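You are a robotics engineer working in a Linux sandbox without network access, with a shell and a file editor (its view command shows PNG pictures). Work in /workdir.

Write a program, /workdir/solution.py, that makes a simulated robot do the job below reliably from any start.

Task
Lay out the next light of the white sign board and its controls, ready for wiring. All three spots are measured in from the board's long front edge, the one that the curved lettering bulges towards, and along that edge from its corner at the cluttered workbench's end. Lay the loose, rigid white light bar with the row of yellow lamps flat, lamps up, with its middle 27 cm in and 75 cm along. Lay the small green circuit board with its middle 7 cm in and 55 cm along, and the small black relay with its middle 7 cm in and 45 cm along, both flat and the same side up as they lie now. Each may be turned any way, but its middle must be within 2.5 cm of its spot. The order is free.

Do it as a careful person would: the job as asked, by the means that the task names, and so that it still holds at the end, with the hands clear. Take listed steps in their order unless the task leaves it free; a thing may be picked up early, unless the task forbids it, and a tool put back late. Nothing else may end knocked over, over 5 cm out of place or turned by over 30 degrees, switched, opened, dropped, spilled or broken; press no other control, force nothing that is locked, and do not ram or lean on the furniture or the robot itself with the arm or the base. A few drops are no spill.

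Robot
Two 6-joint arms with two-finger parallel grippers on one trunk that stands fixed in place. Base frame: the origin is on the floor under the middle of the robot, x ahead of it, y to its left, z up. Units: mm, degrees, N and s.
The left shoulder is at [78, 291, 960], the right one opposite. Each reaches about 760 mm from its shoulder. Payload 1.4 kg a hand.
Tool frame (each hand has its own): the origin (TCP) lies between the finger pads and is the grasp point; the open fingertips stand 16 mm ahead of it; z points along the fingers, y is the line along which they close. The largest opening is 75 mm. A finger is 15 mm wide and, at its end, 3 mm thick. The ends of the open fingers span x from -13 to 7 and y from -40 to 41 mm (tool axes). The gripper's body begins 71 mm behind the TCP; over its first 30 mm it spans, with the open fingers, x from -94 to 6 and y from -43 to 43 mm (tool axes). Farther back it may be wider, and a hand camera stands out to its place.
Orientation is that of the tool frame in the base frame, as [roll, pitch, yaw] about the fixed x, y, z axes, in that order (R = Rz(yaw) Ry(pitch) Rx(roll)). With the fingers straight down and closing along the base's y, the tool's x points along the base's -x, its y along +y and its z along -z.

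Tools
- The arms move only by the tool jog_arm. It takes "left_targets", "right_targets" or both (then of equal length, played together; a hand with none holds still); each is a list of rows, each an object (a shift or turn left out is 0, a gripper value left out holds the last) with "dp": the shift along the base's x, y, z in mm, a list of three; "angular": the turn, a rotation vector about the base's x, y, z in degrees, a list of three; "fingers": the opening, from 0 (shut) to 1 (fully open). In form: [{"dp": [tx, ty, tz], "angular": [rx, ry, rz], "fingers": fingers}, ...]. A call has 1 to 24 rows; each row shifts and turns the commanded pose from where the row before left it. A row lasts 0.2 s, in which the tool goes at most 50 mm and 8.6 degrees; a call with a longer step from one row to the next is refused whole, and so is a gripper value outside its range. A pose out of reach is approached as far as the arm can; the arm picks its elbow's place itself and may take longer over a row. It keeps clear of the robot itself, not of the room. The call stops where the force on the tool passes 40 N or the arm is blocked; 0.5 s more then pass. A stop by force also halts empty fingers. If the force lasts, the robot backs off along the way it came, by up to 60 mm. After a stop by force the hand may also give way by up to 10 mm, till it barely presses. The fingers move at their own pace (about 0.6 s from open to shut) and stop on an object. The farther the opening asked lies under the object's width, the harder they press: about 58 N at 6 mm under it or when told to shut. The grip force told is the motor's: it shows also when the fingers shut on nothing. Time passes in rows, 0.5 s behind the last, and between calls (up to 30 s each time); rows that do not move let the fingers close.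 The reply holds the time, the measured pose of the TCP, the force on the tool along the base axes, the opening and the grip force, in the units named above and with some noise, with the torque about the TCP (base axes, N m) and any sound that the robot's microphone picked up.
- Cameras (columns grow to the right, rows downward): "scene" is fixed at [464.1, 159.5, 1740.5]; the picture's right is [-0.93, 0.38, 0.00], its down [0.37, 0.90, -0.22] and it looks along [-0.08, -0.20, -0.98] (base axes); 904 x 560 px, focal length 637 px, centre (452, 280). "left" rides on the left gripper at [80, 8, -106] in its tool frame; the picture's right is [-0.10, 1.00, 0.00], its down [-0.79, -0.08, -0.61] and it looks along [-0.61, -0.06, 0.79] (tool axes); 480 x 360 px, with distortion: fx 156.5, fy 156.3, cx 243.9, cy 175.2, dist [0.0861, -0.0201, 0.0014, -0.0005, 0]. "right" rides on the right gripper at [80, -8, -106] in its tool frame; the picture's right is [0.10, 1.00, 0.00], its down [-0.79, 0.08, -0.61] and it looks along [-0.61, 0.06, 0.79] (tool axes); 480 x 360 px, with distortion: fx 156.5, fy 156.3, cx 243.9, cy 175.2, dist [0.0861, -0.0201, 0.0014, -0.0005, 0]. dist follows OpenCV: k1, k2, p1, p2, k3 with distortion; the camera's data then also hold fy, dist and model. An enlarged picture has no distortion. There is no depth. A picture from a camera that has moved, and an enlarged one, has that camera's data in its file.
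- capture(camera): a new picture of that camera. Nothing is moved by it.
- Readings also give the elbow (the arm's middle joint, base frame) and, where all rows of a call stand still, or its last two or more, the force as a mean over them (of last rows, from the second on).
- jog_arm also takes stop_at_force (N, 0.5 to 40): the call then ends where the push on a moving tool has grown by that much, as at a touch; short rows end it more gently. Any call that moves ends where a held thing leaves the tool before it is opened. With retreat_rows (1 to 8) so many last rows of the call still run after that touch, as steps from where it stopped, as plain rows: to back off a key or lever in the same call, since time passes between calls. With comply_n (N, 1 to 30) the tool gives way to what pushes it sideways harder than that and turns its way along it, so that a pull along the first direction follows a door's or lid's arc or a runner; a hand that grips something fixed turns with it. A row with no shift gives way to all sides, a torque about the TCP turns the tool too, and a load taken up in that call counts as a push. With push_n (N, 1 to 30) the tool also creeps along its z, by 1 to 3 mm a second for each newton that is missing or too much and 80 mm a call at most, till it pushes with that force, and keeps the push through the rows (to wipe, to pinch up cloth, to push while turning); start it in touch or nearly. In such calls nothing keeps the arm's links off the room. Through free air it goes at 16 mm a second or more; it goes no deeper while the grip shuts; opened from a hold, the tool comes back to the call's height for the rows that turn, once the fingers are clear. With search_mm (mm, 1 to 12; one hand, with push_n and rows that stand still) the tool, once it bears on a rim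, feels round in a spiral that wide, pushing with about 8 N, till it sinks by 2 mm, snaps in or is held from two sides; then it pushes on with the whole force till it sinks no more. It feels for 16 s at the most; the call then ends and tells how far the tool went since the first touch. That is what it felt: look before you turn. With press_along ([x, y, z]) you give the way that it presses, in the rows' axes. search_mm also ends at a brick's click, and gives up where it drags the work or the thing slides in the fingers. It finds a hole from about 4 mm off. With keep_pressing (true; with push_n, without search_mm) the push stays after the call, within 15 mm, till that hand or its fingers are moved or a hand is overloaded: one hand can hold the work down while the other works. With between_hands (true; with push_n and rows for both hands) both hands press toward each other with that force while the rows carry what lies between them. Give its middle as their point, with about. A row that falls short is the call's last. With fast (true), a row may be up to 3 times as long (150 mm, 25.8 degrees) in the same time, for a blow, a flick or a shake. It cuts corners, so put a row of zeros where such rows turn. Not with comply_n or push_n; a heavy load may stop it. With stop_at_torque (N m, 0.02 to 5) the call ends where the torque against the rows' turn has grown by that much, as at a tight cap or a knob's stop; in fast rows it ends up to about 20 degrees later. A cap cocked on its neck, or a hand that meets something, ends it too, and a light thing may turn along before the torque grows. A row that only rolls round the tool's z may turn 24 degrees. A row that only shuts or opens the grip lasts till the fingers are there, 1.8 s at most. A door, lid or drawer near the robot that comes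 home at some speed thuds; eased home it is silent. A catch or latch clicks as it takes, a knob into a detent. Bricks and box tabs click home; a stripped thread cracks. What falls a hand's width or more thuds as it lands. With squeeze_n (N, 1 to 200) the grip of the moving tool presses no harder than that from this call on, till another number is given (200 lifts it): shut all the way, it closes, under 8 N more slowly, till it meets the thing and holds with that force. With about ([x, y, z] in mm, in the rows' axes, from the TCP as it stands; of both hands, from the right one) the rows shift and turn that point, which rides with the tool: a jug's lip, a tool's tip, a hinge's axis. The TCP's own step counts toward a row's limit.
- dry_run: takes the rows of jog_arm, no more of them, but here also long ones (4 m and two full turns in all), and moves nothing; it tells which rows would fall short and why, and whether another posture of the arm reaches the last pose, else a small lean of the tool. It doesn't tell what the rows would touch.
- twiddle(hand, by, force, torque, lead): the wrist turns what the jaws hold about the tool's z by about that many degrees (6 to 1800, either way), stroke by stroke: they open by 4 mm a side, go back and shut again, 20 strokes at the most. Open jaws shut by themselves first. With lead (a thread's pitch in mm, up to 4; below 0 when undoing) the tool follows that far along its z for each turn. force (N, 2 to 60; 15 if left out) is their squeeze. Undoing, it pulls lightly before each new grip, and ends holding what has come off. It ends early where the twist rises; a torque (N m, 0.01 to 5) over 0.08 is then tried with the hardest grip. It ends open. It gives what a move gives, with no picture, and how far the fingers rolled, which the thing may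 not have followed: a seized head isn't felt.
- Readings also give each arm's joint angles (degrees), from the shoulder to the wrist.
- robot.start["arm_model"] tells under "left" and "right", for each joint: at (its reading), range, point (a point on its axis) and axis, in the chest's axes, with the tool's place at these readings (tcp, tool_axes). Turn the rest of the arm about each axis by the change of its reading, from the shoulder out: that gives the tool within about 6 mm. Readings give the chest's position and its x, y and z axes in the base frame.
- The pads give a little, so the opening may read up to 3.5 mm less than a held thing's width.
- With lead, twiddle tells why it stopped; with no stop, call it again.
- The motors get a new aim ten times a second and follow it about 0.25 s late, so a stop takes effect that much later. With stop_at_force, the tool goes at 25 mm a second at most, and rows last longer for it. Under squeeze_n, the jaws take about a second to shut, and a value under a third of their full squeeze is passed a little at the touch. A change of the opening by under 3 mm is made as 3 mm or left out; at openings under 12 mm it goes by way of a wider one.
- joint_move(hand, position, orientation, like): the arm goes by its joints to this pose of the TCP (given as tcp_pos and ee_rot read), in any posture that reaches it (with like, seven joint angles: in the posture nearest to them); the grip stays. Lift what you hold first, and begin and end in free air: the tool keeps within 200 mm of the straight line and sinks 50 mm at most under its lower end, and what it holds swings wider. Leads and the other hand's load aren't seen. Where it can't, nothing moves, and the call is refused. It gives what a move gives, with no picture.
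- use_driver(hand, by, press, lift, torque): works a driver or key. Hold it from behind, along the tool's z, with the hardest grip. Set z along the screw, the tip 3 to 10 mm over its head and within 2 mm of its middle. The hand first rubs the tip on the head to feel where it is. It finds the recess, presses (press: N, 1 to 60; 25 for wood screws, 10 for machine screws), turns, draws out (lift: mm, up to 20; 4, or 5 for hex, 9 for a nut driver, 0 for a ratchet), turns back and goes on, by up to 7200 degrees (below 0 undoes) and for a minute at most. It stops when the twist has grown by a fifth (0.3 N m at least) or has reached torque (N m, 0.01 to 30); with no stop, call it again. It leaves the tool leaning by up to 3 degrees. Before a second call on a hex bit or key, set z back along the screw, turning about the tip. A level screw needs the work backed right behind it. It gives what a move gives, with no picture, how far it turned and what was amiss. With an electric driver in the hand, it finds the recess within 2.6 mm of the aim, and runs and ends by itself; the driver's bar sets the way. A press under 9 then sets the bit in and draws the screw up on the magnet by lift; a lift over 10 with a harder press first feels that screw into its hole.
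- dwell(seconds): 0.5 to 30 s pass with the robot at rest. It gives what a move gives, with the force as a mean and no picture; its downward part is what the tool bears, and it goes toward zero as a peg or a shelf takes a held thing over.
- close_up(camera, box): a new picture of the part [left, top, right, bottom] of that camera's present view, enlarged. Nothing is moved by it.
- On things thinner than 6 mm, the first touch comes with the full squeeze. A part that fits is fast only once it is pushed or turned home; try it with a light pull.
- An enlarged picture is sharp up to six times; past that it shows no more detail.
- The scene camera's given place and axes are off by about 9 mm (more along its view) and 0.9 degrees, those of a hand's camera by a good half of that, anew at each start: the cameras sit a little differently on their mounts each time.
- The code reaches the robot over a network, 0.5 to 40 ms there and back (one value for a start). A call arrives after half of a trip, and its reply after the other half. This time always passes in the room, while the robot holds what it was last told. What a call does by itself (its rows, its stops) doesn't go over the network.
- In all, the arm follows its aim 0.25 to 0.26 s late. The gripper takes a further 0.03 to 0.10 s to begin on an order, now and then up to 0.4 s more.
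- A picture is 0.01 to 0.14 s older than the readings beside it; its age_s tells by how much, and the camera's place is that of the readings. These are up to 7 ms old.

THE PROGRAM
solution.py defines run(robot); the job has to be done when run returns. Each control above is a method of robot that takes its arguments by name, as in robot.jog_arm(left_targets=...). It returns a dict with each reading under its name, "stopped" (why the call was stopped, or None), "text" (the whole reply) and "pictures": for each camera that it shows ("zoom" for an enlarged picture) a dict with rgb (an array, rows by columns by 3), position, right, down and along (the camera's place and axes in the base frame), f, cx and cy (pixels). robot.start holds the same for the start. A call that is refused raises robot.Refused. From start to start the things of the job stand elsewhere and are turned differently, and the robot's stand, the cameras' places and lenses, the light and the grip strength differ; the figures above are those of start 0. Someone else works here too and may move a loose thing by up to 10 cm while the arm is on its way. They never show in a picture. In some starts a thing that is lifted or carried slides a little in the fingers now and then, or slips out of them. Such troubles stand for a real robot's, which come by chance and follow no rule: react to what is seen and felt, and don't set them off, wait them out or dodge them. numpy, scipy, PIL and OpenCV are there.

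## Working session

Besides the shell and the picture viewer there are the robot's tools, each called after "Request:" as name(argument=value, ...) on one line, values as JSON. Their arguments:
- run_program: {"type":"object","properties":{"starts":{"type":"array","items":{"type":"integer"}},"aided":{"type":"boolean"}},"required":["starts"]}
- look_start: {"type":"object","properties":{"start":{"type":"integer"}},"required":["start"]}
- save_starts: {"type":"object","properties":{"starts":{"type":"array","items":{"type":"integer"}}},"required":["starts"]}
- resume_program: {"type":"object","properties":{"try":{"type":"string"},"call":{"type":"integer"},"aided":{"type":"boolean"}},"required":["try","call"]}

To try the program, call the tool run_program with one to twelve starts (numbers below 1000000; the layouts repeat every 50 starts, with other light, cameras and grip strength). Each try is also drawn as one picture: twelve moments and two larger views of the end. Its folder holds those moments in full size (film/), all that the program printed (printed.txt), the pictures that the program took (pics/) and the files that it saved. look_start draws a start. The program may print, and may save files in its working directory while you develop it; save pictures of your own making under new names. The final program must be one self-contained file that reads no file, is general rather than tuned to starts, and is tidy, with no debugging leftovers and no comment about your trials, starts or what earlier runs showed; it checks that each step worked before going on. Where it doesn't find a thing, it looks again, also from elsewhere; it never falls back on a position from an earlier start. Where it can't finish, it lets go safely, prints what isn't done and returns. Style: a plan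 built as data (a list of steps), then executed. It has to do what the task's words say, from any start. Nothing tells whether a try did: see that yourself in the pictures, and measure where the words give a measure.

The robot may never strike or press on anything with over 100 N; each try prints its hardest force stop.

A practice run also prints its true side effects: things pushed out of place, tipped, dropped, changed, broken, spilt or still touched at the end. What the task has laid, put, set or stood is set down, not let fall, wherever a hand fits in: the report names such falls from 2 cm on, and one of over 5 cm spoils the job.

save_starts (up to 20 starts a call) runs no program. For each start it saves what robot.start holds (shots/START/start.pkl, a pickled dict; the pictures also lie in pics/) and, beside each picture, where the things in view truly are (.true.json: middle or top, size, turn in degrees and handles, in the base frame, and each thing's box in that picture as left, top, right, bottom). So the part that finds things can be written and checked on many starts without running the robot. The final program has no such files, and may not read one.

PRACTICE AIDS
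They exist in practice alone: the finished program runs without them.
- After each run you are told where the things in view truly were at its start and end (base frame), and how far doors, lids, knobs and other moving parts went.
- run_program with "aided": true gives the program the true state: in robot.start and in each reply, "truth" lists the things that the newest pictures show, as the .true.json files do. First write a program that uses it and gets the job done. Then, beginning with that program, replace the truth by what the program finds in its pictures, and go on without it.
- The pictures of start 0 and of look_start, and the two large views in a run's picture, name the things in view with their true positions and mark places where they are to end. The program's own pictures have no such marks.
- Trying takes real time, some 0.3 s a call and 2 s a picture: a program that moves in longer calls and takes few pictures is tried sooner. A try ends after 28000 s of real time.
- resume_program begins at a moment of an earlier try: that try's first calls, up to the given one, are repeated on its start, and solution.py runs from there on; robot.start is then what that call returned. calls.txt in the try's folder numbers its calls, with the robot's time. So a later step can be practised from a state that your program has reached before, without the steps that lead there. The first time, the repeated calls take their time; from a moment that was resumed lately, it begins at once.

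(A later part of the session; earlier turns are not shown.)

```bash
cd /workdir && ls && cat build.sh && cat debug_tail.py && wc -l src/* && cat src/a_vision.py src/b_things.py
```

```text
__pycache__
build.sh
debug_tail.py
dev.py
final.py
kin.py
mont.py
my
pics
probe2.py
probe_lib.py
rect.py
runs
shots
solution.py
src
start0
summ.py
t_bar.py
t_det.py
t_hov.py
t_ik.py
t_m.py
t_plan.py
t_reg.py
t_sur.py
truemap.py
#!/bin/bash
cd /workdir; cat src/{a_vision,b_things,c_board,d_arm,e_plan,f_job}.py > final.py
if [ "$1" = final ]; then cp final.py solution.py; else cat final.py ${2:-/dev/null} debug_tail.py > solution.py; fi
python3 -m pyflakes final.py 2>/dev/null; python3 -m py_compile solution.py


# ---------------- development only ----------------
import pickle as _pk, time as _tm
np.set_printoptions(precision=1, suppress=True, linewidth=250)
_LOG = []
_F = open('trace.txt', 'w')
def _t(*a):
    print(*a, file=_F, flush=True)
class _Rec:
    def __init__(s, r): s._r = r; s.start = r.start; s.Refused = r.Refused; s.n = 0
    def __getattr__(s, k):
        f = getattr(s._r, k)
        def g(**kw):
            r = f(**kw); s.n += 1
            if k in ('capture', 'close_up'): _LOG.append((s.n, list(r['pictures'])[0], list(r['pictures'].values())[0]))
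            if k == 'jog_arm':
                h = 'left' if 'left_targets' in kw else 'right'; rows = kw[h + '_targets']
                extra = [l for l in r['text'].split('\n') if ':' not in l or l.split(':')[0] not in r or 'sound' in l]
                if r['stopped'] or extra: _t('      !', s.n, r['stopped'], extra)
                if VERBOSE: _t('      .', s.n, h, len(rows), np.sum([x.get('dp', [0, 0, 0]) for x in rows], 0), r[h + '_tcp_pos'], r[h + '_ee_rot'], r[h + '_opening'], r[h + '_wrist_force'])
            return r
        return g
VERBOSE = False
def _fmt(a):
    if isinstance(a, Arm): return a.side
    if isinstance(a, Stance): return f'{a.arm.side}@{a.xy} yaw {wrap(a.yaw):.0f} lean {a.lean} roll {a.roll}'
    if isinstance(a, (Thing,)): return a.name
    if isinstance(a, Move): return a.thing.name
    if isinstance(a, (int, float)): return f'{a:.0f}'
    return ''
def execute(job, plan):
    for action, arguments in plan:
        a = arguments[0] if arguments else None
        arm = a if isinstance(a, Arm) else a.arm if isinstance(a, Stance) else a.pick.arm if isinstance(a, Move) else None
        try:
            action(job, *arguments)
        except Trouble as e:
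            _t('   TROUBLE', e); raise
        finally:
            s = f'{job.robot.n:3d} {action.__name__} ' + ' '.join(_fmt(x) for x in arguments)
            if arm and job.board:
                tip, tool = arm.pose()
                if isinstance(a, Stance): s += f' | err {(tip - a.tip(job.board.z)) @ turn([0, 0, a.yaw])} {rotvec(tool @ a.tool.T) @ turn([0, 0, a.yaw])}'
                else: s += f' | h {tip[2] - job.board.z:.1f}'
                s += f' op {arm.opening} {arm.reading[arm.side + "_grip_force"]}'
                if action.__name__ in ('check_aim', 'correct_arm'): s += f' shift {arm.shift} skew {rotvec(arm.skew)}'
            if action.__name__ == 'measure_board' and job.board:
                s += f'{job.board} scene {job.scene_error} tips {[(x.tip_in_camera - x.read_tip_in_camera) @ x.tool_in_camera for x in job.arms]}'
            _t(s)
_reg = register
def register(*a):
    r = _reg(*a); _t(f'      reg {r[2]}/{len(r[1].pixels)}'); return r
_ft = Job.find_things
def _ft2(job):
    _ft(job); _t(job.robot.n, 'THINGS', [(t.name, p.xy, round(wrap(p.yaw)), round(job.off_spot(t), 1)) for t, p in job.poses.items()])
Job.find_things = _ft2
_run = run
def run(robot):
    try: _run(_Rec(robot))
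    finally:
        _pk.dump((_LOG, robot.start), open('log.pkl', 'wb')); _t('cpu', _tm.process_time())
  247 src/a_vision.py
  174 src/b_things.py
  120 src/c_board.py
  168 src/d_arm.py
  133 src/e_plan.py
  229 src/f_job.py
 1071 total
import copy
from collections import namedtuple

import cv2
import numpy as np
from scipy.optimize import least_squares
from scipy.spatial.transform import Rotation


def turn(rotvec):
    """Rotation matrix of a rotation vector in degrees."""
    return cv2.Rodrigues(np.radians(np.asarray(rotvec, float)))[0]


def rotvec(matrix):
    return Rotation.from_matrix(matrix).as_rotvec(degrees=True)


def blur(image, sigma):
    return cv2.GaussianBlur(image, (0, 0), sigma)


def disc(size):
    return cv2.getStructuringElement(cv2.MORPH_ELLIPSE, (size, size))


def at_height(xy, z):
    xy = np.asarray(xy, float)
    return np.concatenate([xy, np.full(xy.shape[:-1] + (1,), float(z))], -1)


class View:
    """A picture with its camera: maps between pixels and the base frame."""

    def __init__(self, picture):
        self.rgb = np.asarray(picture["rgb"])
        self.height, self.width = self.rgb.shape[:2]
        self.place = np.array(picture["position"], float)
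        axes = np.array([picture["right"], picture["down"], picture["along"]], float).T
        self.axes = Rotation.from_matrix(axes).as_matrix()
        self.focal = np.array([picture["f"], picture.get("fy", picture["f"])], float)
        self.centre = np.array([picture["cx"], picture["cy"]], float) - 0.5
        self.dist = np.array(picture.get("dist", np.zeros(5)), float)

    def moved(self, delta):
        """The same picture, its camera shifted by delta[:3] and turned by delta[3:]."""
        other = copy.copy(self)
        other.place = self.place + delta[:3]
        other.axes = turn(delta[3:]) @ self.axes
        return other

    def move_to(self, other):
        return np.r_[other.place - self.place, rotvec(other.axes @ self.axes.T)]

    def distort(self, xy):
        if not self.dist.any():
            return xy
        k1, k2, p1, p2, k3 = self.dist
        x, y = xy[..., 0], xy[..., 1]
        r2 = np.minimum(x * x + y * y, 4.0)
        gain = 1 + r2 * (k1 + r2 * (k2 + r2 * k3))
        return np.stack([x * gain + 2 * p1 * x * y + p2 * (r2 + 2 * x * x),
                         y * gain + 2 * p2 * x * y + p1 * (r2 + 2 * y * y)], -1)

    def project(self, points):
        local = (np.asarray(points, float) - self.place) @ self.axes
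        xy = np.clip(local[..., :2] / np.maximum(local[..., 2:], 1e-3), -20, 20)
        return self.distort(xy) * self.focal + self.centre

    def rays(self, pixels):
        """Directions of pixels in the camera's own axes."""
        seen = (np.asarray(pixels, float) - self.centre) / self.focal
        xy = seen
        for _ in range(6 if self.dist.any() else 0):
            xy = xy + seen - self.distort(xy)
        return at_height(xy, 1)

    def hit(self, rays, z):
        rays = rays @ self.axes.T
        return self.place + rays * (z - self.place[2]) / np.minimum(rays[..., 2:], -1e-3)

    def on_plane(self, pixels, z):
        return self.hit(self.rays(pixels), z)

    def sees(self, points, margin=0):
        uv = self.project(points)
        return ((uv >= margin) & (uv <= np.array([self.width, self.height]) - 1 - margin)).all(-1)

    def sample(self, image, points):
        uv = self.project(points).astype(np.float32)
        return cv2.remap(image, uv[..., 0], uv[..., 1], cv2.INTER_LINEAR)


class MarkedView(View):
    """A view with the board's flat pen marks drawn out as local contrast."""

    def __init__(self, picture):
        super().__init__(picture)
        log = np.log(blur(self.rgb.astype(np.float32), 0.6) + 4)
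        grey = log.mean(2)
        paper = cv2.morphologyEx(np.exp(blur(grey, 0.6)), cv2.MORPH_CLOSE, disc(7))
        level = cv2.threshold(paper.clip(0, 255).astype(np.uint8), 0, 255, cv2.THRESH_OTSU)[0]
        white = (paper > 0.6 * np.median(paper[paper >= level])).astype(np.float32)
        tint = blur(log[..., 2] - log[..., 0], 0.7)
        tint -= blur(tint * white, 25) / np.maximum(blur(white, 25), 1e-3)
        white = cv2.erode(white, disc(7))
        raised = (np.abs(tint) > 0.17) & (white > 0)
        self.usable = white * (1 - cv2.dilate(raised.astype(np.uint8), disc(33 if not self.dist.any() else 9)))
        ink = blur(grey * white, 3.5) / np.maximum(blur(white, 3.5), 1e-3) - grey
        self.ink = np.tanh(ink / 0.15) * self.usable
        u, v = ((np.arange(2 * size) + 0.5) / 2 - 0.5 for size in (self.width, self.height))
        self.fine_rays = self.rays(np.stack(np.meshgrid(u, v), -1)) if self.dist.any() else None


Matches = namedtuple("Matches", "pixels ref_pixels weights")


def warp_ink(view, ref, z):
    """The reference picture's marks as the view would show them."""
    points = view.hit(view.fine_rays, z)
    away = np.linalg.norm(points - view.place, axis=-1)
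    steep = (view.place[2] - z) > 0.16 * away
    size = (view.width, view.height)
    ink = cv2.resize(ref.sample(ref.ink, points) * steep, size, interpolation=cv2.INTER_AREA)
    usable = cv2.resize(ref.sample(ref.usable, points) * steep, size, interpolation=cv2.INTER_AREA)
    return ink, usable


def patch_centres(ink, usable, half, count):
    """Well spread places with the strongest marks."""
    size = (2 * half + 1,) * 2
    gx, gy = np.gradient(ink)
    strength = cv2.blur(gx * gx + gy * gy, (half + 1,) * 2) * (cv2.blur(usable, size) > 0.6)
    strength[:half + 1] = strength[-half - 1:] = strength[:, :half + 1] = strength[:, -half - 1:] = 0
    if strength.max() <= 0:
        return np.zeros((0, 2), int)
    centres = []
    while len(centres) < count:
        v, u = np.unravel_index(strength.argmax(), strength.shape)
        if strength[v, u] < 2e-4:
            break
        centres.append((u, v))
        cv2.circle(strength, (int(u), int(v)), half, 0, -1)
    return np.array(centres, int).reshape(-1, 2)


def correlate(image, template, centres, half, reach):
    """For each centre, how well the template's patch fits the image at every shift."""
    padded = np.pad(image, half + reach)
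    side = 2 * (half + reach) + 1
    scores = []
    for u, v in centres:
        patch = template[v - half:v + half + 1, u - half:u + half + 1]
        window = padded[v:v + side, u:u + side]
        patch = patch - patch.mean()
        product = cv2.matchTemplate(window, patch, cv2.TM_CCORR)
        power = cv2.matchTemplate(window * window, np.ones_like(patch), cv2.TM_CCORR)
        scores.append(product / np.sqrt((np.maximum(power, 0) + 0.1) * ((patch ** 2).sum() + 1e-6)))
    return np.array(scores)


def pose_jacobian(view, points):
    base = view.project(points)
    return np.stack([(view.moved(0.1 * e).project(points) - base) / 0.1 for e in np.eye(6)], -1)


def align_roughly(view, ref, z, spread):
    """The camera move, likely under the spread, that lays the most patches on their marks."""
    half, reach = 15, 36
    warped, usable = warp_ink(view, ref, z)
    warped = blur(warped, 1.3)
    centres = patch_centres(warped, usable, half, 90)
    if len(centres) < 6:
        return view, 0.0
    scores = np.maximum(correlate(blur(view.ink, 1.3), warped, centres, half, reach), 0) ** 2
    side = 2 * reach + 1
    flat = scores.reshape(len(centres), -1)
    peaks = np.stack(np.unravel_index(flat.argmax(1), (side, side))[::-1], -1) - reach
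    jac = pose_jacobian(view, view.on_plane(centres, z)) * spread
    rng = np.random.default_rng(0)
    odds = flat.max(1) ** 2 + 1e-6
    picks = rng.choice(len(centres), (1500, 3), p=odds / odds.sum())
    a, b = jac[picks].reshape(-1, 6, 6), peaks[picks].reshape(-1, 6, 1)
    at = a.transpose(0, 2, 1)
    moves = np.linalg.solve(at @ a + 2 * np.eye(6), at @ b)[..., 0]
    cells = np.clip(np.rint(np.einsum("kij,nj->nki", jac, moves)).astype(int) + reach, 0, side - 1)
    total = scores[np.arange(len(centres)), cells[..., 1], cells[..., 0]].sum(1)
    total -= 0.1 * (moves ** 2).sum(1)
    return view.moved(moves[total.argmax()] * spread), total.max() / (len(centres) + 20)


def match_marks(view, ref, z, reach):
    """Pixels that show the same mark in both pictures, with weights across each mark."""
    half = 10
    warped, usable = warp_ink(view, ref, z)
    warped, seen = blur(warped * view.usable, 0.8), blur(view.ink * usable, 0.8)
    centres = patch_centres(warped, usable * view.usable, half, 140)
    gy, gx = np.gradient(warped)
    origins, pixels, weights = [], [], []
    for (u, v), score in zip(centres, correlate(seen, warped, centres, half, reach)):
        dv, du = np.array(np.unravel_index(score.argmax(), score.shape)) - reach
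        if score.max() < 0.6 or max(abs(du), abs(dv)) == reach:
            continue
        window = np.s_[v - half:v + half + 1, u - half:u + half + 1]
        grad = np.stack([gx[window].ravel(), gy[window].ravel()], -1)
        tensor = grad.T @ grad
        patch = warped[window].ravel()
        found = np.array([u + du, v + dv], float)
        for _ in range(2):
            there = cv2.getRectSubPix(seen, (2 * half + 1,) * 2, tuple(found)).ravel()
            there = (there - there.mean()) * patch.std() / (there.std() + 1e-6)
            found += np.linalg.solve(tensor + 0.03 * np.trace(tensor) * np.eye(2),
                                     grad.T @ (patch - patch.mean() - there))
        values, vectors = np.linalg.eigh(tensor)
        origins.append((u, v))
        pixels.append(found)
        weights.append(vectors.T * np.sqrt(np.maximum(values, 0) / values[1])[:, None] * score.max() ** 2)
    origins = np.array(origins, float).reshape(-1, 2)
    return Matches(np.array(pixels).reshape(-1, 2), ref.project(view.on_plane(origins, z)),
                   np.array(weights).reshape(-1, 2, 2))


def mismatch(view, ref, z, matches):
    """Weighted distances, in pixels, between the matched marks and their predictions."""
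    off = view.project(ref.on_plane(matches.ref_pixels, z)) - matches.pixels
    return np.einsum("kij,kj->ki", matches.weights, off)


def soften(off, scale=0.2):
    """Residuals whose squares grow only slowly for false matches."""
    square = (off ** 2).sum(1, keepdims=True) / scale ** 2 + 1e-9
    return (off / scale * np.sqrt(np.log1p(square) / square)).ravel()


def register(view, ref, z, spread):
    """Correct a view's camera by the marks that it shares with the reference."""
    delta = view.move_to(align_roughly(view, ref, z, spread)[0])
    for reach, scale in ((8, 1.5), (5, 0.6), (3, 0.3), (2, 0.2)):
        matches = match_marks(view.moved(delta), ref, z, reach)
        if len(matches.pixels) < 5:
            return view, matches, 0
        delta = least_squares(
            lambda d: np.r_[soften(mismatch(view.moved(d), ref, z, matches), scale), d / spread],
            delta, x_scale=spread).x
    fitted = view.moved(delta)
    good = int((np.linalg.norm(mismatch(fitted, ref, z, matches), axis=1) < 0.4).sum())
    return fitted, matches, good


Thing = namedtuple("Thing", "name size inward along")
Pose = namedtuple("Pose", "xy yaw")

# size: length, width and the height of the sides that the fingers pinch
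BAR = Thing("light bar", (240, 14, 6), 270, 750)
CIRCUIT = Thing("circuit board", (40, 20, 2), 70, 550)
RELAY = Thing("relay", (24, 19, 9), 70, 450)
THINGS = (RELAY, CIRCUIT, BAR)
BAR_MARKS = np.r_[np.linspace(-105, 85, 12), 110]  # lamps and pad, from the bar's middle


def heading(yaw):
    return np.array([np.cos(np.radians(yaw)), np.sin(np.radians(yaw))])


def bearing(vector):
    return float(np.degrees(np.arctan2(vector[1], vector[0])))


def wrap(angle, period=360):
    return (angle + period / 2) % period - period / 2


def outline(pose, length, width):
    corners = np.array([[1, 1], [1, -1], [-1, -1], [-1, 1]]) * (length / 2, width / 2)
    return pose.xy + corners @ np.array([heading(pose.yaw), heading(pose.yaw + 90)])


class Chart:
    """A part of a view, redrawn from straight above, with colours relative to the board's."""

    def __init__(self, view, z, low, high, step=1.0):
        self.view, self.z, self.low, self.step = view, z, np.array(low, float), step
        axes = [np.arange(a, b, step) for a, b in zip(low, high)]
        self.xy = np.stack(np.meshgrid(*axes, indexing="ij"), -1)
        points = at_height(self.xy, z)
        self.seen = view.sees(points, 1)
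        rgb = view.sample(view.rgb.astype(np.float32), points) + 2
        grey = blur(rgb.mean(2), 1 / step)
        white = np.percentile(grey[self.seen], 85) if self.seen.any() else 255.0
        near = cv2.dilate(grey, np.ones((self.cells(41),) * 2, np.uint8))
        paper = (self.seen & (grey > 0.6 * white) & (grey > 0.72 * near)).astype(np.float32)
        box = (self.cells(71),) * 2
        mean = (rgb * paper[..., None]).sum((0, 1)) / (paper.sum() + 1) + 1
        local = ((cv2.blur(rgb * paper[..., None], box) + 0.01 * mean)
                 / (cv2.blur(paper, box)[..., None] + 0.01))
        log = np.log(rgb / local)
        self.light = np.exp(log.mean(2))
        self.green = log[..., 1] - (log[..., 0] + log[..., 2]) / 2
        self.warm = (log[..., 0] + log[..., 1]) / 2 - log[..., 2]
        self.blue = log[..., 2] - log[..., 0]

    def cells(self, mm):
        return int(mm / self.step) // 2 * 2 + 1

    def to_xy(self, pixels):
        return self.low + np.asarray(pixels, float).reshape(-1, 2)[:, ::-1] * self.step

    def to_pixels(self, xy):
        return np.rint((np.asarray(xy) - self.low) / self.step)[..., ::-1].astype(np.int32)

    def region(self, polygon):
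        mask = np.zeros(self.seen.shape, np.uint8)
        return cv2.fillConvexPoly(mask, self.to_pixels(polygon), 1) > 0

    def shadow(self, points):
        """Where points above the board appear in this chart."""
        place = self.view.place
        return place[:2] + (points[:, :2] - place[:2]) * (place[2] - self.z) / (place[2] - points[:, 2:])


def silhouette(chart, thing, pose):
    base = outline(pose, *thing.size[:2])
    corners = np.vstack([base, chart.shadow(at_height(base, chart.z + thing.size[2]))])
    return corners[cv2.convexHull((corners - pose.xy).astype(np.float32), returnPoints=False).ravel()]


def outside_by(polygon, points):
    """Signed distances of points from a counter-clockwise convex polygon."""
    edges = np.roll(polygon, -1, 0) - polygon
    normals = edges[:, ::-1] * (1, -1) / (np.linalg.norm(edges, axis=1, keepdims=True) + 1e-9)
    return (points @ normals.T - (polygon * normals).sum(1)).max(1)


def find_block(chart, thing):
    """The dark blob that best fits the thing's colour and silhouette, or None."""
    dark = chart.seen & ((chart.light < 0.52) | (blur(chart.green, 1 / chart.step) > 0.12))
    dark &= blur(chart.warm, 0.5 / chart.step) < 0.6
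    dark = cv2.morphologyEx(dark.astype(np.uint8), cv2.MORPH_CLOSE, disc(chart.cells(2)))
    contours = cv2.findContours(dark, cv2.RETR_LIST, cv2.CHAIN_APPROX_SIMPLE)[0]
    cv2.drawContours(dark, [c for c in contours if cv2.contourArea(c) * chart.step ** 2 < 60], -1, 1, -1)
    dark = cv2.morphologyEx(dark, cv2.MORPH_OPEN, disc(chart.cells(9)))
    best, least = None, 1.3
    for contour in cv2.findContours(dark, cv2.RETR_LIST, cv2.CHAIN_APPROX_NONE)[0]:
        rim = chart.to_xy(contour)
        middle = rim.mean(0)
        expected = cv2.contourArea(silhouette(chart, thing, Pose(middle, 0)).astype(np.float32))
        if not 0.55 < cv2.contourArea(contour) * chart.step ** 2 / expected < 1.7:
            continue
        inside = cv2.drawContours(np.zeros_like(dark), [contour], 0, 1, -1)
        around = (cv2.dilate(inside, disc(chart.cells(17))) > inside)
        if (chart.light[around] > 0.65).mean() < 0.45 or not chart.seen[around].all():
            continue
        if (np.median(chart.green[inside > 0]) > 0.1) != (thing is CIRCUIT):
            continue

        def misfit(p):
            return outside_by(silhouette(chart, thing, Pose(middle + p[:2], p[2])), rim) - p[3]

        start = middle - silhouette(chart, thing, Pose(middle, 0)).mean(0)
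        for yaw in (10, 55, 100, 145):
            fit = least_squares(misfit, np.r_[start, yaw, 0], loss="soft_l1", f_scale=0.5,
                                x_scale=(1, 1, 4, 1), xtol=1e-4, ftol=1e-4)
            error = np.abs(fit.fun).mean() + 0.3 * abs(fit.x[3])
            if error < least:
                best, least = Pose(middle + fit.x[:2], fit.x[2]), error
    return best


def lamp_row(chart):
    """The longest straight row of warm-coloured spots, at the height of the bar's top."""
    warm = blur(chart.warm * (chart.light > 0.22) * chart.seen, 1.5 / chart.step)
    warm = cv2.morphologyEx(warm, cv2.MORPH_TOPHAT, disc(chart.cells(19)))
    bright = blur(chart.light, 8 / chart.step) > 0.6
    peaks = (warm == cv2.dilate(warm, disc(chart.cells(15)))) & (warm > 0.09) & bright
    core = np.maximum(warm - 0.5 * cv2.dilate(warm, disc(chart.cells(13))), 0).astype(float)
    window = (chart.cells(11),) * 2
    spots = cv2.blur(chart.xy * core[..., None], window)[peaks] / cv2.blur(core, window)[peaks][:, None]
    place = chart.view.place
    spots = spots[np.argsort(-warm[peaks])[:80]]
    spots = place[:2] + (spots - place[:2]) * (1 - BAR.size[2] / (place[2] - chart.z))
    row = spots[:0]
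    for i, first in enumerate(spots):
        for second in spots[i + 1:]:
            span = np.linalg.norm(second - first)
            if not 45 < span < BAR.size[0]:
                continue
            way = (second - first) / span
            along, across = (spots - first) @ way, (spots - first) @ (-way[1], way[0])
            members = (np.abs(across) < 2.5) & (along > -1) & (along < span + 1)
            if members.sum() > len(row) and np.diff(np.sort(along[members])).max() < 48:
                row = spots[members]
    return row


def measure_bar(chart, expected=None):
    """The bar's pose and its apparent scale, by its lamps and pad; part of it will do if expected."""
    row = lamp_row(chart)
    needed = len(BAR_MARKS) - 1 if expected is None else 4
    best, most = (None, None), -np.inf
    if len(row) < needed:
        return best
    middle = row.mean(0)
    axis = np.linalg.svd(row - middle)[2][0]
    for way in (axis, -axis):
        along = (row - middle) @ way
        for shift in (along[:, None] - BAR_MARKS).ravel():
            spots, marks = np.nonzero(np.abs(along[:, None] - shift - BAR_MARKS) < 4.5)
            if len(spots) < needed:
                continue
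            scale, centre = np.polyfit(BAR_MARKS[marks], along[spots], 1)
            pose = Pose(middle + way * centre, bearing(way))
            score = len(spots) - np.std(along[spots] - scale * BAR_MARKS[marks])
            if expected is not None:
                score -= np.linalg.norm(pose.xy - expected.xy) / 30
            if score > most:
                best, most = (pose, scale), score
    return best


def find(chart, thing, expected=None):
    return measure_bar(chart, expected)[0] if thing is BAR else find_block(chart, thing)
```

```bash
cd /workdir && cat src/c_board.py src/d_arm.py
```

```text
SCENE_SPREAD = np.array([6, 6, 9, 0.55, 0.55, 0.55])  # likely errors of a camera's place and axes
HAND_SPREAD = np.array([7, 7, 7, 3, 3, 3])
SEARCH_SPREAD = np.array([15, 15, 15, 3.5, 3.5, 3.5])
ENOUGH_MARKS = 25
WORK_AREA = (230, -560), (900, 640)  # what the two arms can cover, as low and high corner


def board_height(scene, view):
    """The height at which a hand picture's marks agree best with the scene picture's."""
    fits = [(*align_roughly(view, scene, z, SEARCH_SPREAD), z) for z in view.place[2] - np.geomspace(170, 480, 12)]
    fitted, _, z = max(fits, key=lambda fit: fit[1])
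    return z + view.place[2] - fitted.place[2]


def bar_ends(view, z):
    """The pixels of the bar's two ends, or None."""
    pose, scale = measure_bar(Chart(view, z, *WORK_AREA))
    if pose is None:
        return None
    half = heading(pose.yaw) * scale * BAR.size[0] / 2
    return view.project(at_height([pose.xy - half, pose.xy + half], z + BAR.size[2]))


def adjust_cameras(scene, views, z):
    """Fit all cameras and the board's height to the shared marks, with the bar as a ruler."""
    cameras = [scene] + views
    fitted, pairs = [scene], []
    for view in views:
        found, matches, good = register(view, scene, z, SEARCH_SPREAD)
        fitted.append(found if good >= ENOUGH_MARKS else None)
        if good >= ENOUGH_MARKS:
            pairs.append((len(fitted) - 1, 0, matches))
    placed = [i for i in range(1, len(cameras)) if fitted[i] is not None]
    if not placed:
        return None
    for i in range(1, len(cameras)):
        others = sorted((j for j in placed if j != i),
                        key=lambda j: np.linalg.norm(cameras[j].place - cameras[i].place))
        if others:
            found, matches, good = register(fitted[i] or cameras[i], fitted[others[0]], z, SEARCH_SPREAD)
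            if good >= ENOUGH_MARKS:
                fitted[i] = fitted[i] or found
                pairs.append((i, others[0], matches))
    spread = np.array([SCENE_SPREAD] + [HAND_SPREAD] * len(views))
    start = [np.zeros(6) if f is None else c.move_to(f) for c, f in zip(cameras, fitted)]
    ruler = bar_ends(scene, z)

    def residuals(x):
        deltas = x[:-1].reshape(-1, 6)
        moved = [camera.moved(delta) for camera, delta in zip(cameras, deltas)]
        marks = [soften(mismatch(moved[i], moved[j], x[-1], matches)) for i, j, matches in pairs]
        if ruler is not None:
            ends = moved[0].on_plane(ruler, x[-1] + BAR.size[2])
            marks.append([(np.linalg.norm(ends[0] - ends[1]) - BAR.size[0]) / 0.3])
        return np.concatenate(marks + [(deltas / spread).ravel()])

    x = least_squares(residuals, np.r_[np.ravel(start), z], x_scale=np.r_[spread.ravel(), 10], max_nfev=40).x
    deltas = x[:-1].reshape(-1, 6)
    return deltas[0], [v.moved(d) if f else None for v, d, f in zip(views, deltas[1:], fitted[1:])], x[-1]


def fit_line(points, tolerance=2.0):
    """Point, direction and supporting points of the line that most of the points lie on."""
    if len(points) < 30:
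        return None
    pairs = points[np.random.default_rng(0).integers(len(points), size=(200, 2))]
    ways = pairs[:, 1] - pairs[:, 0]
    normals = ways[:, ::-1] * (1, -1) / (np.linalg.norm(ways, axis=1, keepdims=True) + 1e-9)
    near = np.abs(normals @ points.T - (normals * pairs[:, 0]).sum(1)[:, None]) < tolerance
    support = points[near[np.argmax(near.sum(1) * (np.linalg.norm(ways, axis=1) > 20))]]
    middle = support.mean(0)
    return middle, np.linalg.svd(support - middle, full_matrices=False)[2][0], support


def edge_points(view, z, axis):
    """Where the board begins, going along the base's x (axis 0) or y (axis 1)."""
    chart = Chart(view, z, (150, -950), (750, 600), 1.5)
    white = cv2.morphologyEx((chart.seen & (chart.light > 0.62)).astype(np.uint8), cv2.MORPH_CLOSE, disc(3))
    white = cv2.morphologyEx(white, cv2.MORPH_OPEN, disc(3))
    count, labels, stats, _ = cv2.connectedComponentsWithStats(white, connectivity=4)
    if count < 2:
        return np.zeros((0, 2))
    board = labels == 1 + stats[1:, cv2.CC_STAT_AREA].argmax()
    board, seen, xy = (np.swapaxes(a, 0, axis) for a in (board, chart.seen, chart.xy))
    first, lines = board.argmax(0), np.arange(board.shape[1])
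    points = xy[first, lines][(first > 4) & seen[first - 4, lines]]
    points[:, axis] -= chart.step / 2
    return points


Board = namedtuple("Board", "corner inward along z")


def find_board(views, z):
    """The front edge, which faces the robot, and its corner at the workbench's end, on the right."""
    fronts = [edge_points(view, z, 0) for view in views]
    front = fit_line(np.vstack(fronts), 2.5)
    if front is None or np.ptp(front[2][:, 1]) < 400:
        return None
    along = front[1] * np.sign(front[1][1])
    inward = np.array([along[1], -along[0]])
    corners = []
    for view, own in zip(views, fronts):
        points = edge_points(view, z, 1)
        depth = (points - front[0]) @ inward
        end = fit_line(points[(depth > 8) & (depth < 130)])
        if end is None or len(end[2]) < 35 or abs(end[1] @ inward) < 0.9:
            continue
        corner = end[0] - end[1] * ((end[0] - front[0]) @ inward) / (end[1] @ inward)
        on_front = own[np.abs((own - front[0]) @ inward) < 6]
        if len(on_front) and abs(((on_front - corner) @ along).min()) < 12:
            corners.append((np.linalg.norm(view.place - at_height(corner, z)) / view.focal[0], corner))
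    last = (front[2] @ along).min()
    corners = [(grain, corner) for grain, corner in corners if corner @ along < last + 15]
    if not corners:
        return None
    grain, places = zip(*corners)
    return Board(np.average(places, axis=0, weights=np.array(grain) ** -2), inward, along, z)


TIP = np.array([7.0, 0.0, 16.0])  # the fingers' lowest corner when they lean, in tool axes
FULL_OPENING = 75.0
FINGER_END = 3.0
UP = np.array([0.0, 0.0, 1.0])


class Trouble(Exception):
    """A step did not work as planned."""


def tool_axes(yaw, lean, roll=0.0):
    """Fingers down, leaning towards the yaw; without roll they close along a level line."""
    return turn([0, 0, yaw]) @ turn([0, -lean, 0]) @ np.diag([-1.0, 1, -1]) @ turn([0, 0, roll])


class Kinematics:
    """The arm's joint model, for telling which poses it reaches."""

    def __init__(self, start, side):
        model = start["arm_model"][side]
        origin, chest = np.array(start["chest position"]), np.array(start["chest axes"]).T
        real = [i for i, axis in enumerate(model["axis"]) if any(axis)]
        self.rest, self.limits = np.array(model["at"])[real], np.array(model["range"])[real]
        self.points = np.array(model["point"])[real] @ chest.T + origin
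        self.axes = np.array(model["axis"])[real] @ chest.T
        self.axes /= np.linalg.norm(self.axes, axis=1, keepdims=True)
        self.tool = Rotation.from_matrix(chest @ np.array(model["tool_axes"]).T).as_matrix()
        self.tip = chest @ model["tcp"] + origin + self.tool @ TIP
        self.base = self.points[0, :2]
        self.length = np.linalg.norm(np.diff(self.points[1:4], axis=0), axis=1).sum()

    def forward(self, angles):
        rotation, shift, points, axes = np.eye(3), np.zeros(3), [], []
        for point, axis, change in zip(self.points, self.axes, angles - self.rest):
            points.append(rotation @ point + shift)
            axes.append(rotation @ axis)
            rotation = rotation @ turn(axis * change)
            shift = points[-1] - rotation @ point
        return rotation @ self.tip + shift, rotation @ self.tool, np.array(points), np.array(axes)

    def reaches(self, tip, tool, spare=0.0):
        """Whether the pose lies inside the joint limits, with `spare` mm of stretch left."""
        angles = self.rest.copy()
        for _ in range(30):
            at, facing, points, axes = self.forward(angles)
            error = np.r_[tip - at, 200 * cv2.Rodrigues(tool @ facing.T)[0].ravel()]
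            if np.linalg.norm(error) < 0.5:
                inside = (angles > self.limits[:, 0] + 3).all() and (angles < self.limits[:, 1] - 3).all()
                return inside and np.linalg.norm(points[3] - points[1]) < self.length - 3 - spare
            jac = np.vstack([np.cross(axes, at - points).T, 200 * axes.T])
            step = np.degrees(np.linalg.solve(jac.T @ jac + 30 * np.eye(6), jac.T @ error))
            angles = np.clip(angles + step / max(1, np.abs(step).max() / 25), *self.limits.T)
        return False


class Arm:
    """One arm, steered by its fingertips, with the errors of its readings taken out."""

    def __init__(self, robot, side):
        self.robot, self.side, self.reading = robot, side, robot.start
        self.kinematics = Kinematics(robot.start, side)
        self.base = self.kinematics.base
        self.shift, self.skew = np.zeros(3), np.eye(3)
        camera = View(robot.start["pictures"][side])
        tip, tool = self.pose()
        self.tool_in_camera = camera.axes.T @ tool
        self.read_tip_in_camera = self.tip_in_camera = camera.axes.T @ (tip - camera.place)
        self.holding = False

    @property
    def opening(self):
        return self.reading[self.side + "_opening"]

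    def pose(self):
        tool = Rotation.from_euler("xyz", self.reading[self.side + "_ee_rot"], degrees=True).as_matrix()
        return self.reading[self.side + "_tcp_pos"] + tool @ TIP + self.shift, self.skew @ tool

    def correct(self, read, true):
        """Learn the readings' errors from a view as it was read and as it truly was."""
        self.skew = true.axes @ read.axes.T
        self.shift = (true.place + true.axes @ self.tip_in_camera
                      - read.place - read.axes @ self.read_tip_in_camera)

    def reaches(self, tip, tool, spare=0.0):
        return self.kinematics.reaches(tip - self.shift, self.skew.T @ tool, spare)

    def jog(self, rows, **options):
        self.reading = self.robot.jog_arm(**{self.side + "_targets": rows}, **options)
        return self.reading["stopped"]

    def set_opening(self, width, **options):
        self.jog([{"fingers": float(np.clip(width / FULL_OPENING, 0, 1))}] + [{}] * 2, **options)

    def path(self, tip, tool, pace, swing):
        """Rows from here to the pose: straight, or swinging round the arm's base."""
        here, facing = self.pose()
        first, last = here[:2] - self.base, tip[:2] - self.base
        sweep = wrap(bearing(last) - bearing(first)) if swing else 0.0
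        back = turn([0, 0, -sweep])
        pivot = at_height(self.base, 0)
        goal, twist = pivot + back @ (tip - pivot), rotvec(back @ tool @ facing.T)
        length = np.linalg.norm(goal - here) + np.radians(abs(sweep)) * np.linalg.norm([first, last], axis=1).max()
        count = int(max(length / pace, (np.linalg.norm(twist) + abs(sweep)) / 7)) + 1
        places, tools = [], []
        for part in np.linspace(0, 1, count + 1):
            round_base = turn([0, 0, sweep * part])
            tools.append(self.skew.T @ round_base @ turn(twist * part) @ facing)
            places.append(round_base @ (here + (goal - here) * part - pivot) - tools[-1] @ TIP)
        return [{"dp": (places[i + 1] - places[i]).tolist(), "angular": rotvec(tools[i + 1] @ tools[i].T).tolist()}
                for i in range(count)]

    def glide(self, tip, tool, pace=35.0, swing=False, per_call=24):
        """Go to the pose, measuring afresh after each call."""
        for _ in range(12):
            rows = self.path(np.asarray(tip, float), tool, pace, swing)
            stopped = self.jog(rows[:per_call])
            if stopped:
                raise Trouble(f"the {self.side} arm {stopped}")
            if len(rows) <= per_call:
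                return
        raise Trouble(f"the {self.side} arm does not get to its place")

    def settle(self, tip, tool, within=3.0, degrees=1.0):
        """Work off what the soft joints leave between the pose and its target."""
        for _ in range(4):
            here, facing = self.pose()
            off, twist = tip - here, rotvec(tool @ facing.T)
            if np.linalg.norm(off) < within and np.linalg.norm(twist) < degrees:
                return
            self.glide(here + 0.8 * off, turn(0.8 * twist) @ facing, pace=15)

    def touch_down(self, floor):
        """Lower the fingertips in small steps until they no longer follow; gives their height."""
        heights = [self.pose()[0][2]]
        for _ in range(12):
            if self.jog([{"dp": [0, 0, -4]}]):
                raise Trouble(f"the {self.side} arm {self.reading['stopped']}")
            heights.append(self.pose()[0][2])
            if len(heights) > 2 and heights[-3] - heights[-1] < 1.6 and (len(heights) > 4 or heights[-1] < floor + 3):
                return heights[-1] - floor
            if heights[-1] < floor - 12:
                break
        raise Trouble(f"the {self.side} hand does not feel the board")

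    def find_fingertips(self, views):
        """Measure where the fingertips lie before the camera, from views with the same opening."""
        span, across = self.opening + FINGER_END, self.tool_in_camera[:, 1]
        camera, rays = views[0], []
        for side in (-0.5, 0.5):
            guess = camera.project(camera.place + camera.axes @ (self.read_tip_in_camera + side * span * across))
            patches = [cv2.getRectSubPix(view.rgb.astype(np.float32).mean(2), (51, 51), tuple(guess)) for view in views]
            patch = cv2.resize(np.max([p / np.percentile(p, 85) for p in patches if np.percentile(p, 85) > 60]
                                      or [np.zeros_like(patches[0])], 0), (204, 204), interpolation=cv2.INTER_CUBIC)
            dark = (patch < (1 + np.percentile(patch[160:], 10)) / 2).astype(np.uint8)
            labels = cv2.connectedComponents(cv2.morphologyEx(dark, cv2.MORPH_OPEN, disc(7)))[1]
            rows, columns = np.nonzero(labels == np.bincount(labels[-1], minlength=2)[1:].argmax() + 1)
            if len(rows) < 600 or rows.min() < 20:
                return False
            apex = np.array([columns[rows < rows.min() + 8].mean(), rows.min()])
            rays.append(camera.rays(guess + (apex - 101.5) / 4))
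        depths = np.linalg.lstsq(np.stack([-rays[0], rays[1]], -1), span * across, rcond=None)[0]
        found = (rays[0] * depths[0] + rays[1] * depths[1]) / 2
        if np.linalg.norm(found - self.read_tip_in_camera) > 20:
            return False
        self.tip_in_camera = found
        return True
```

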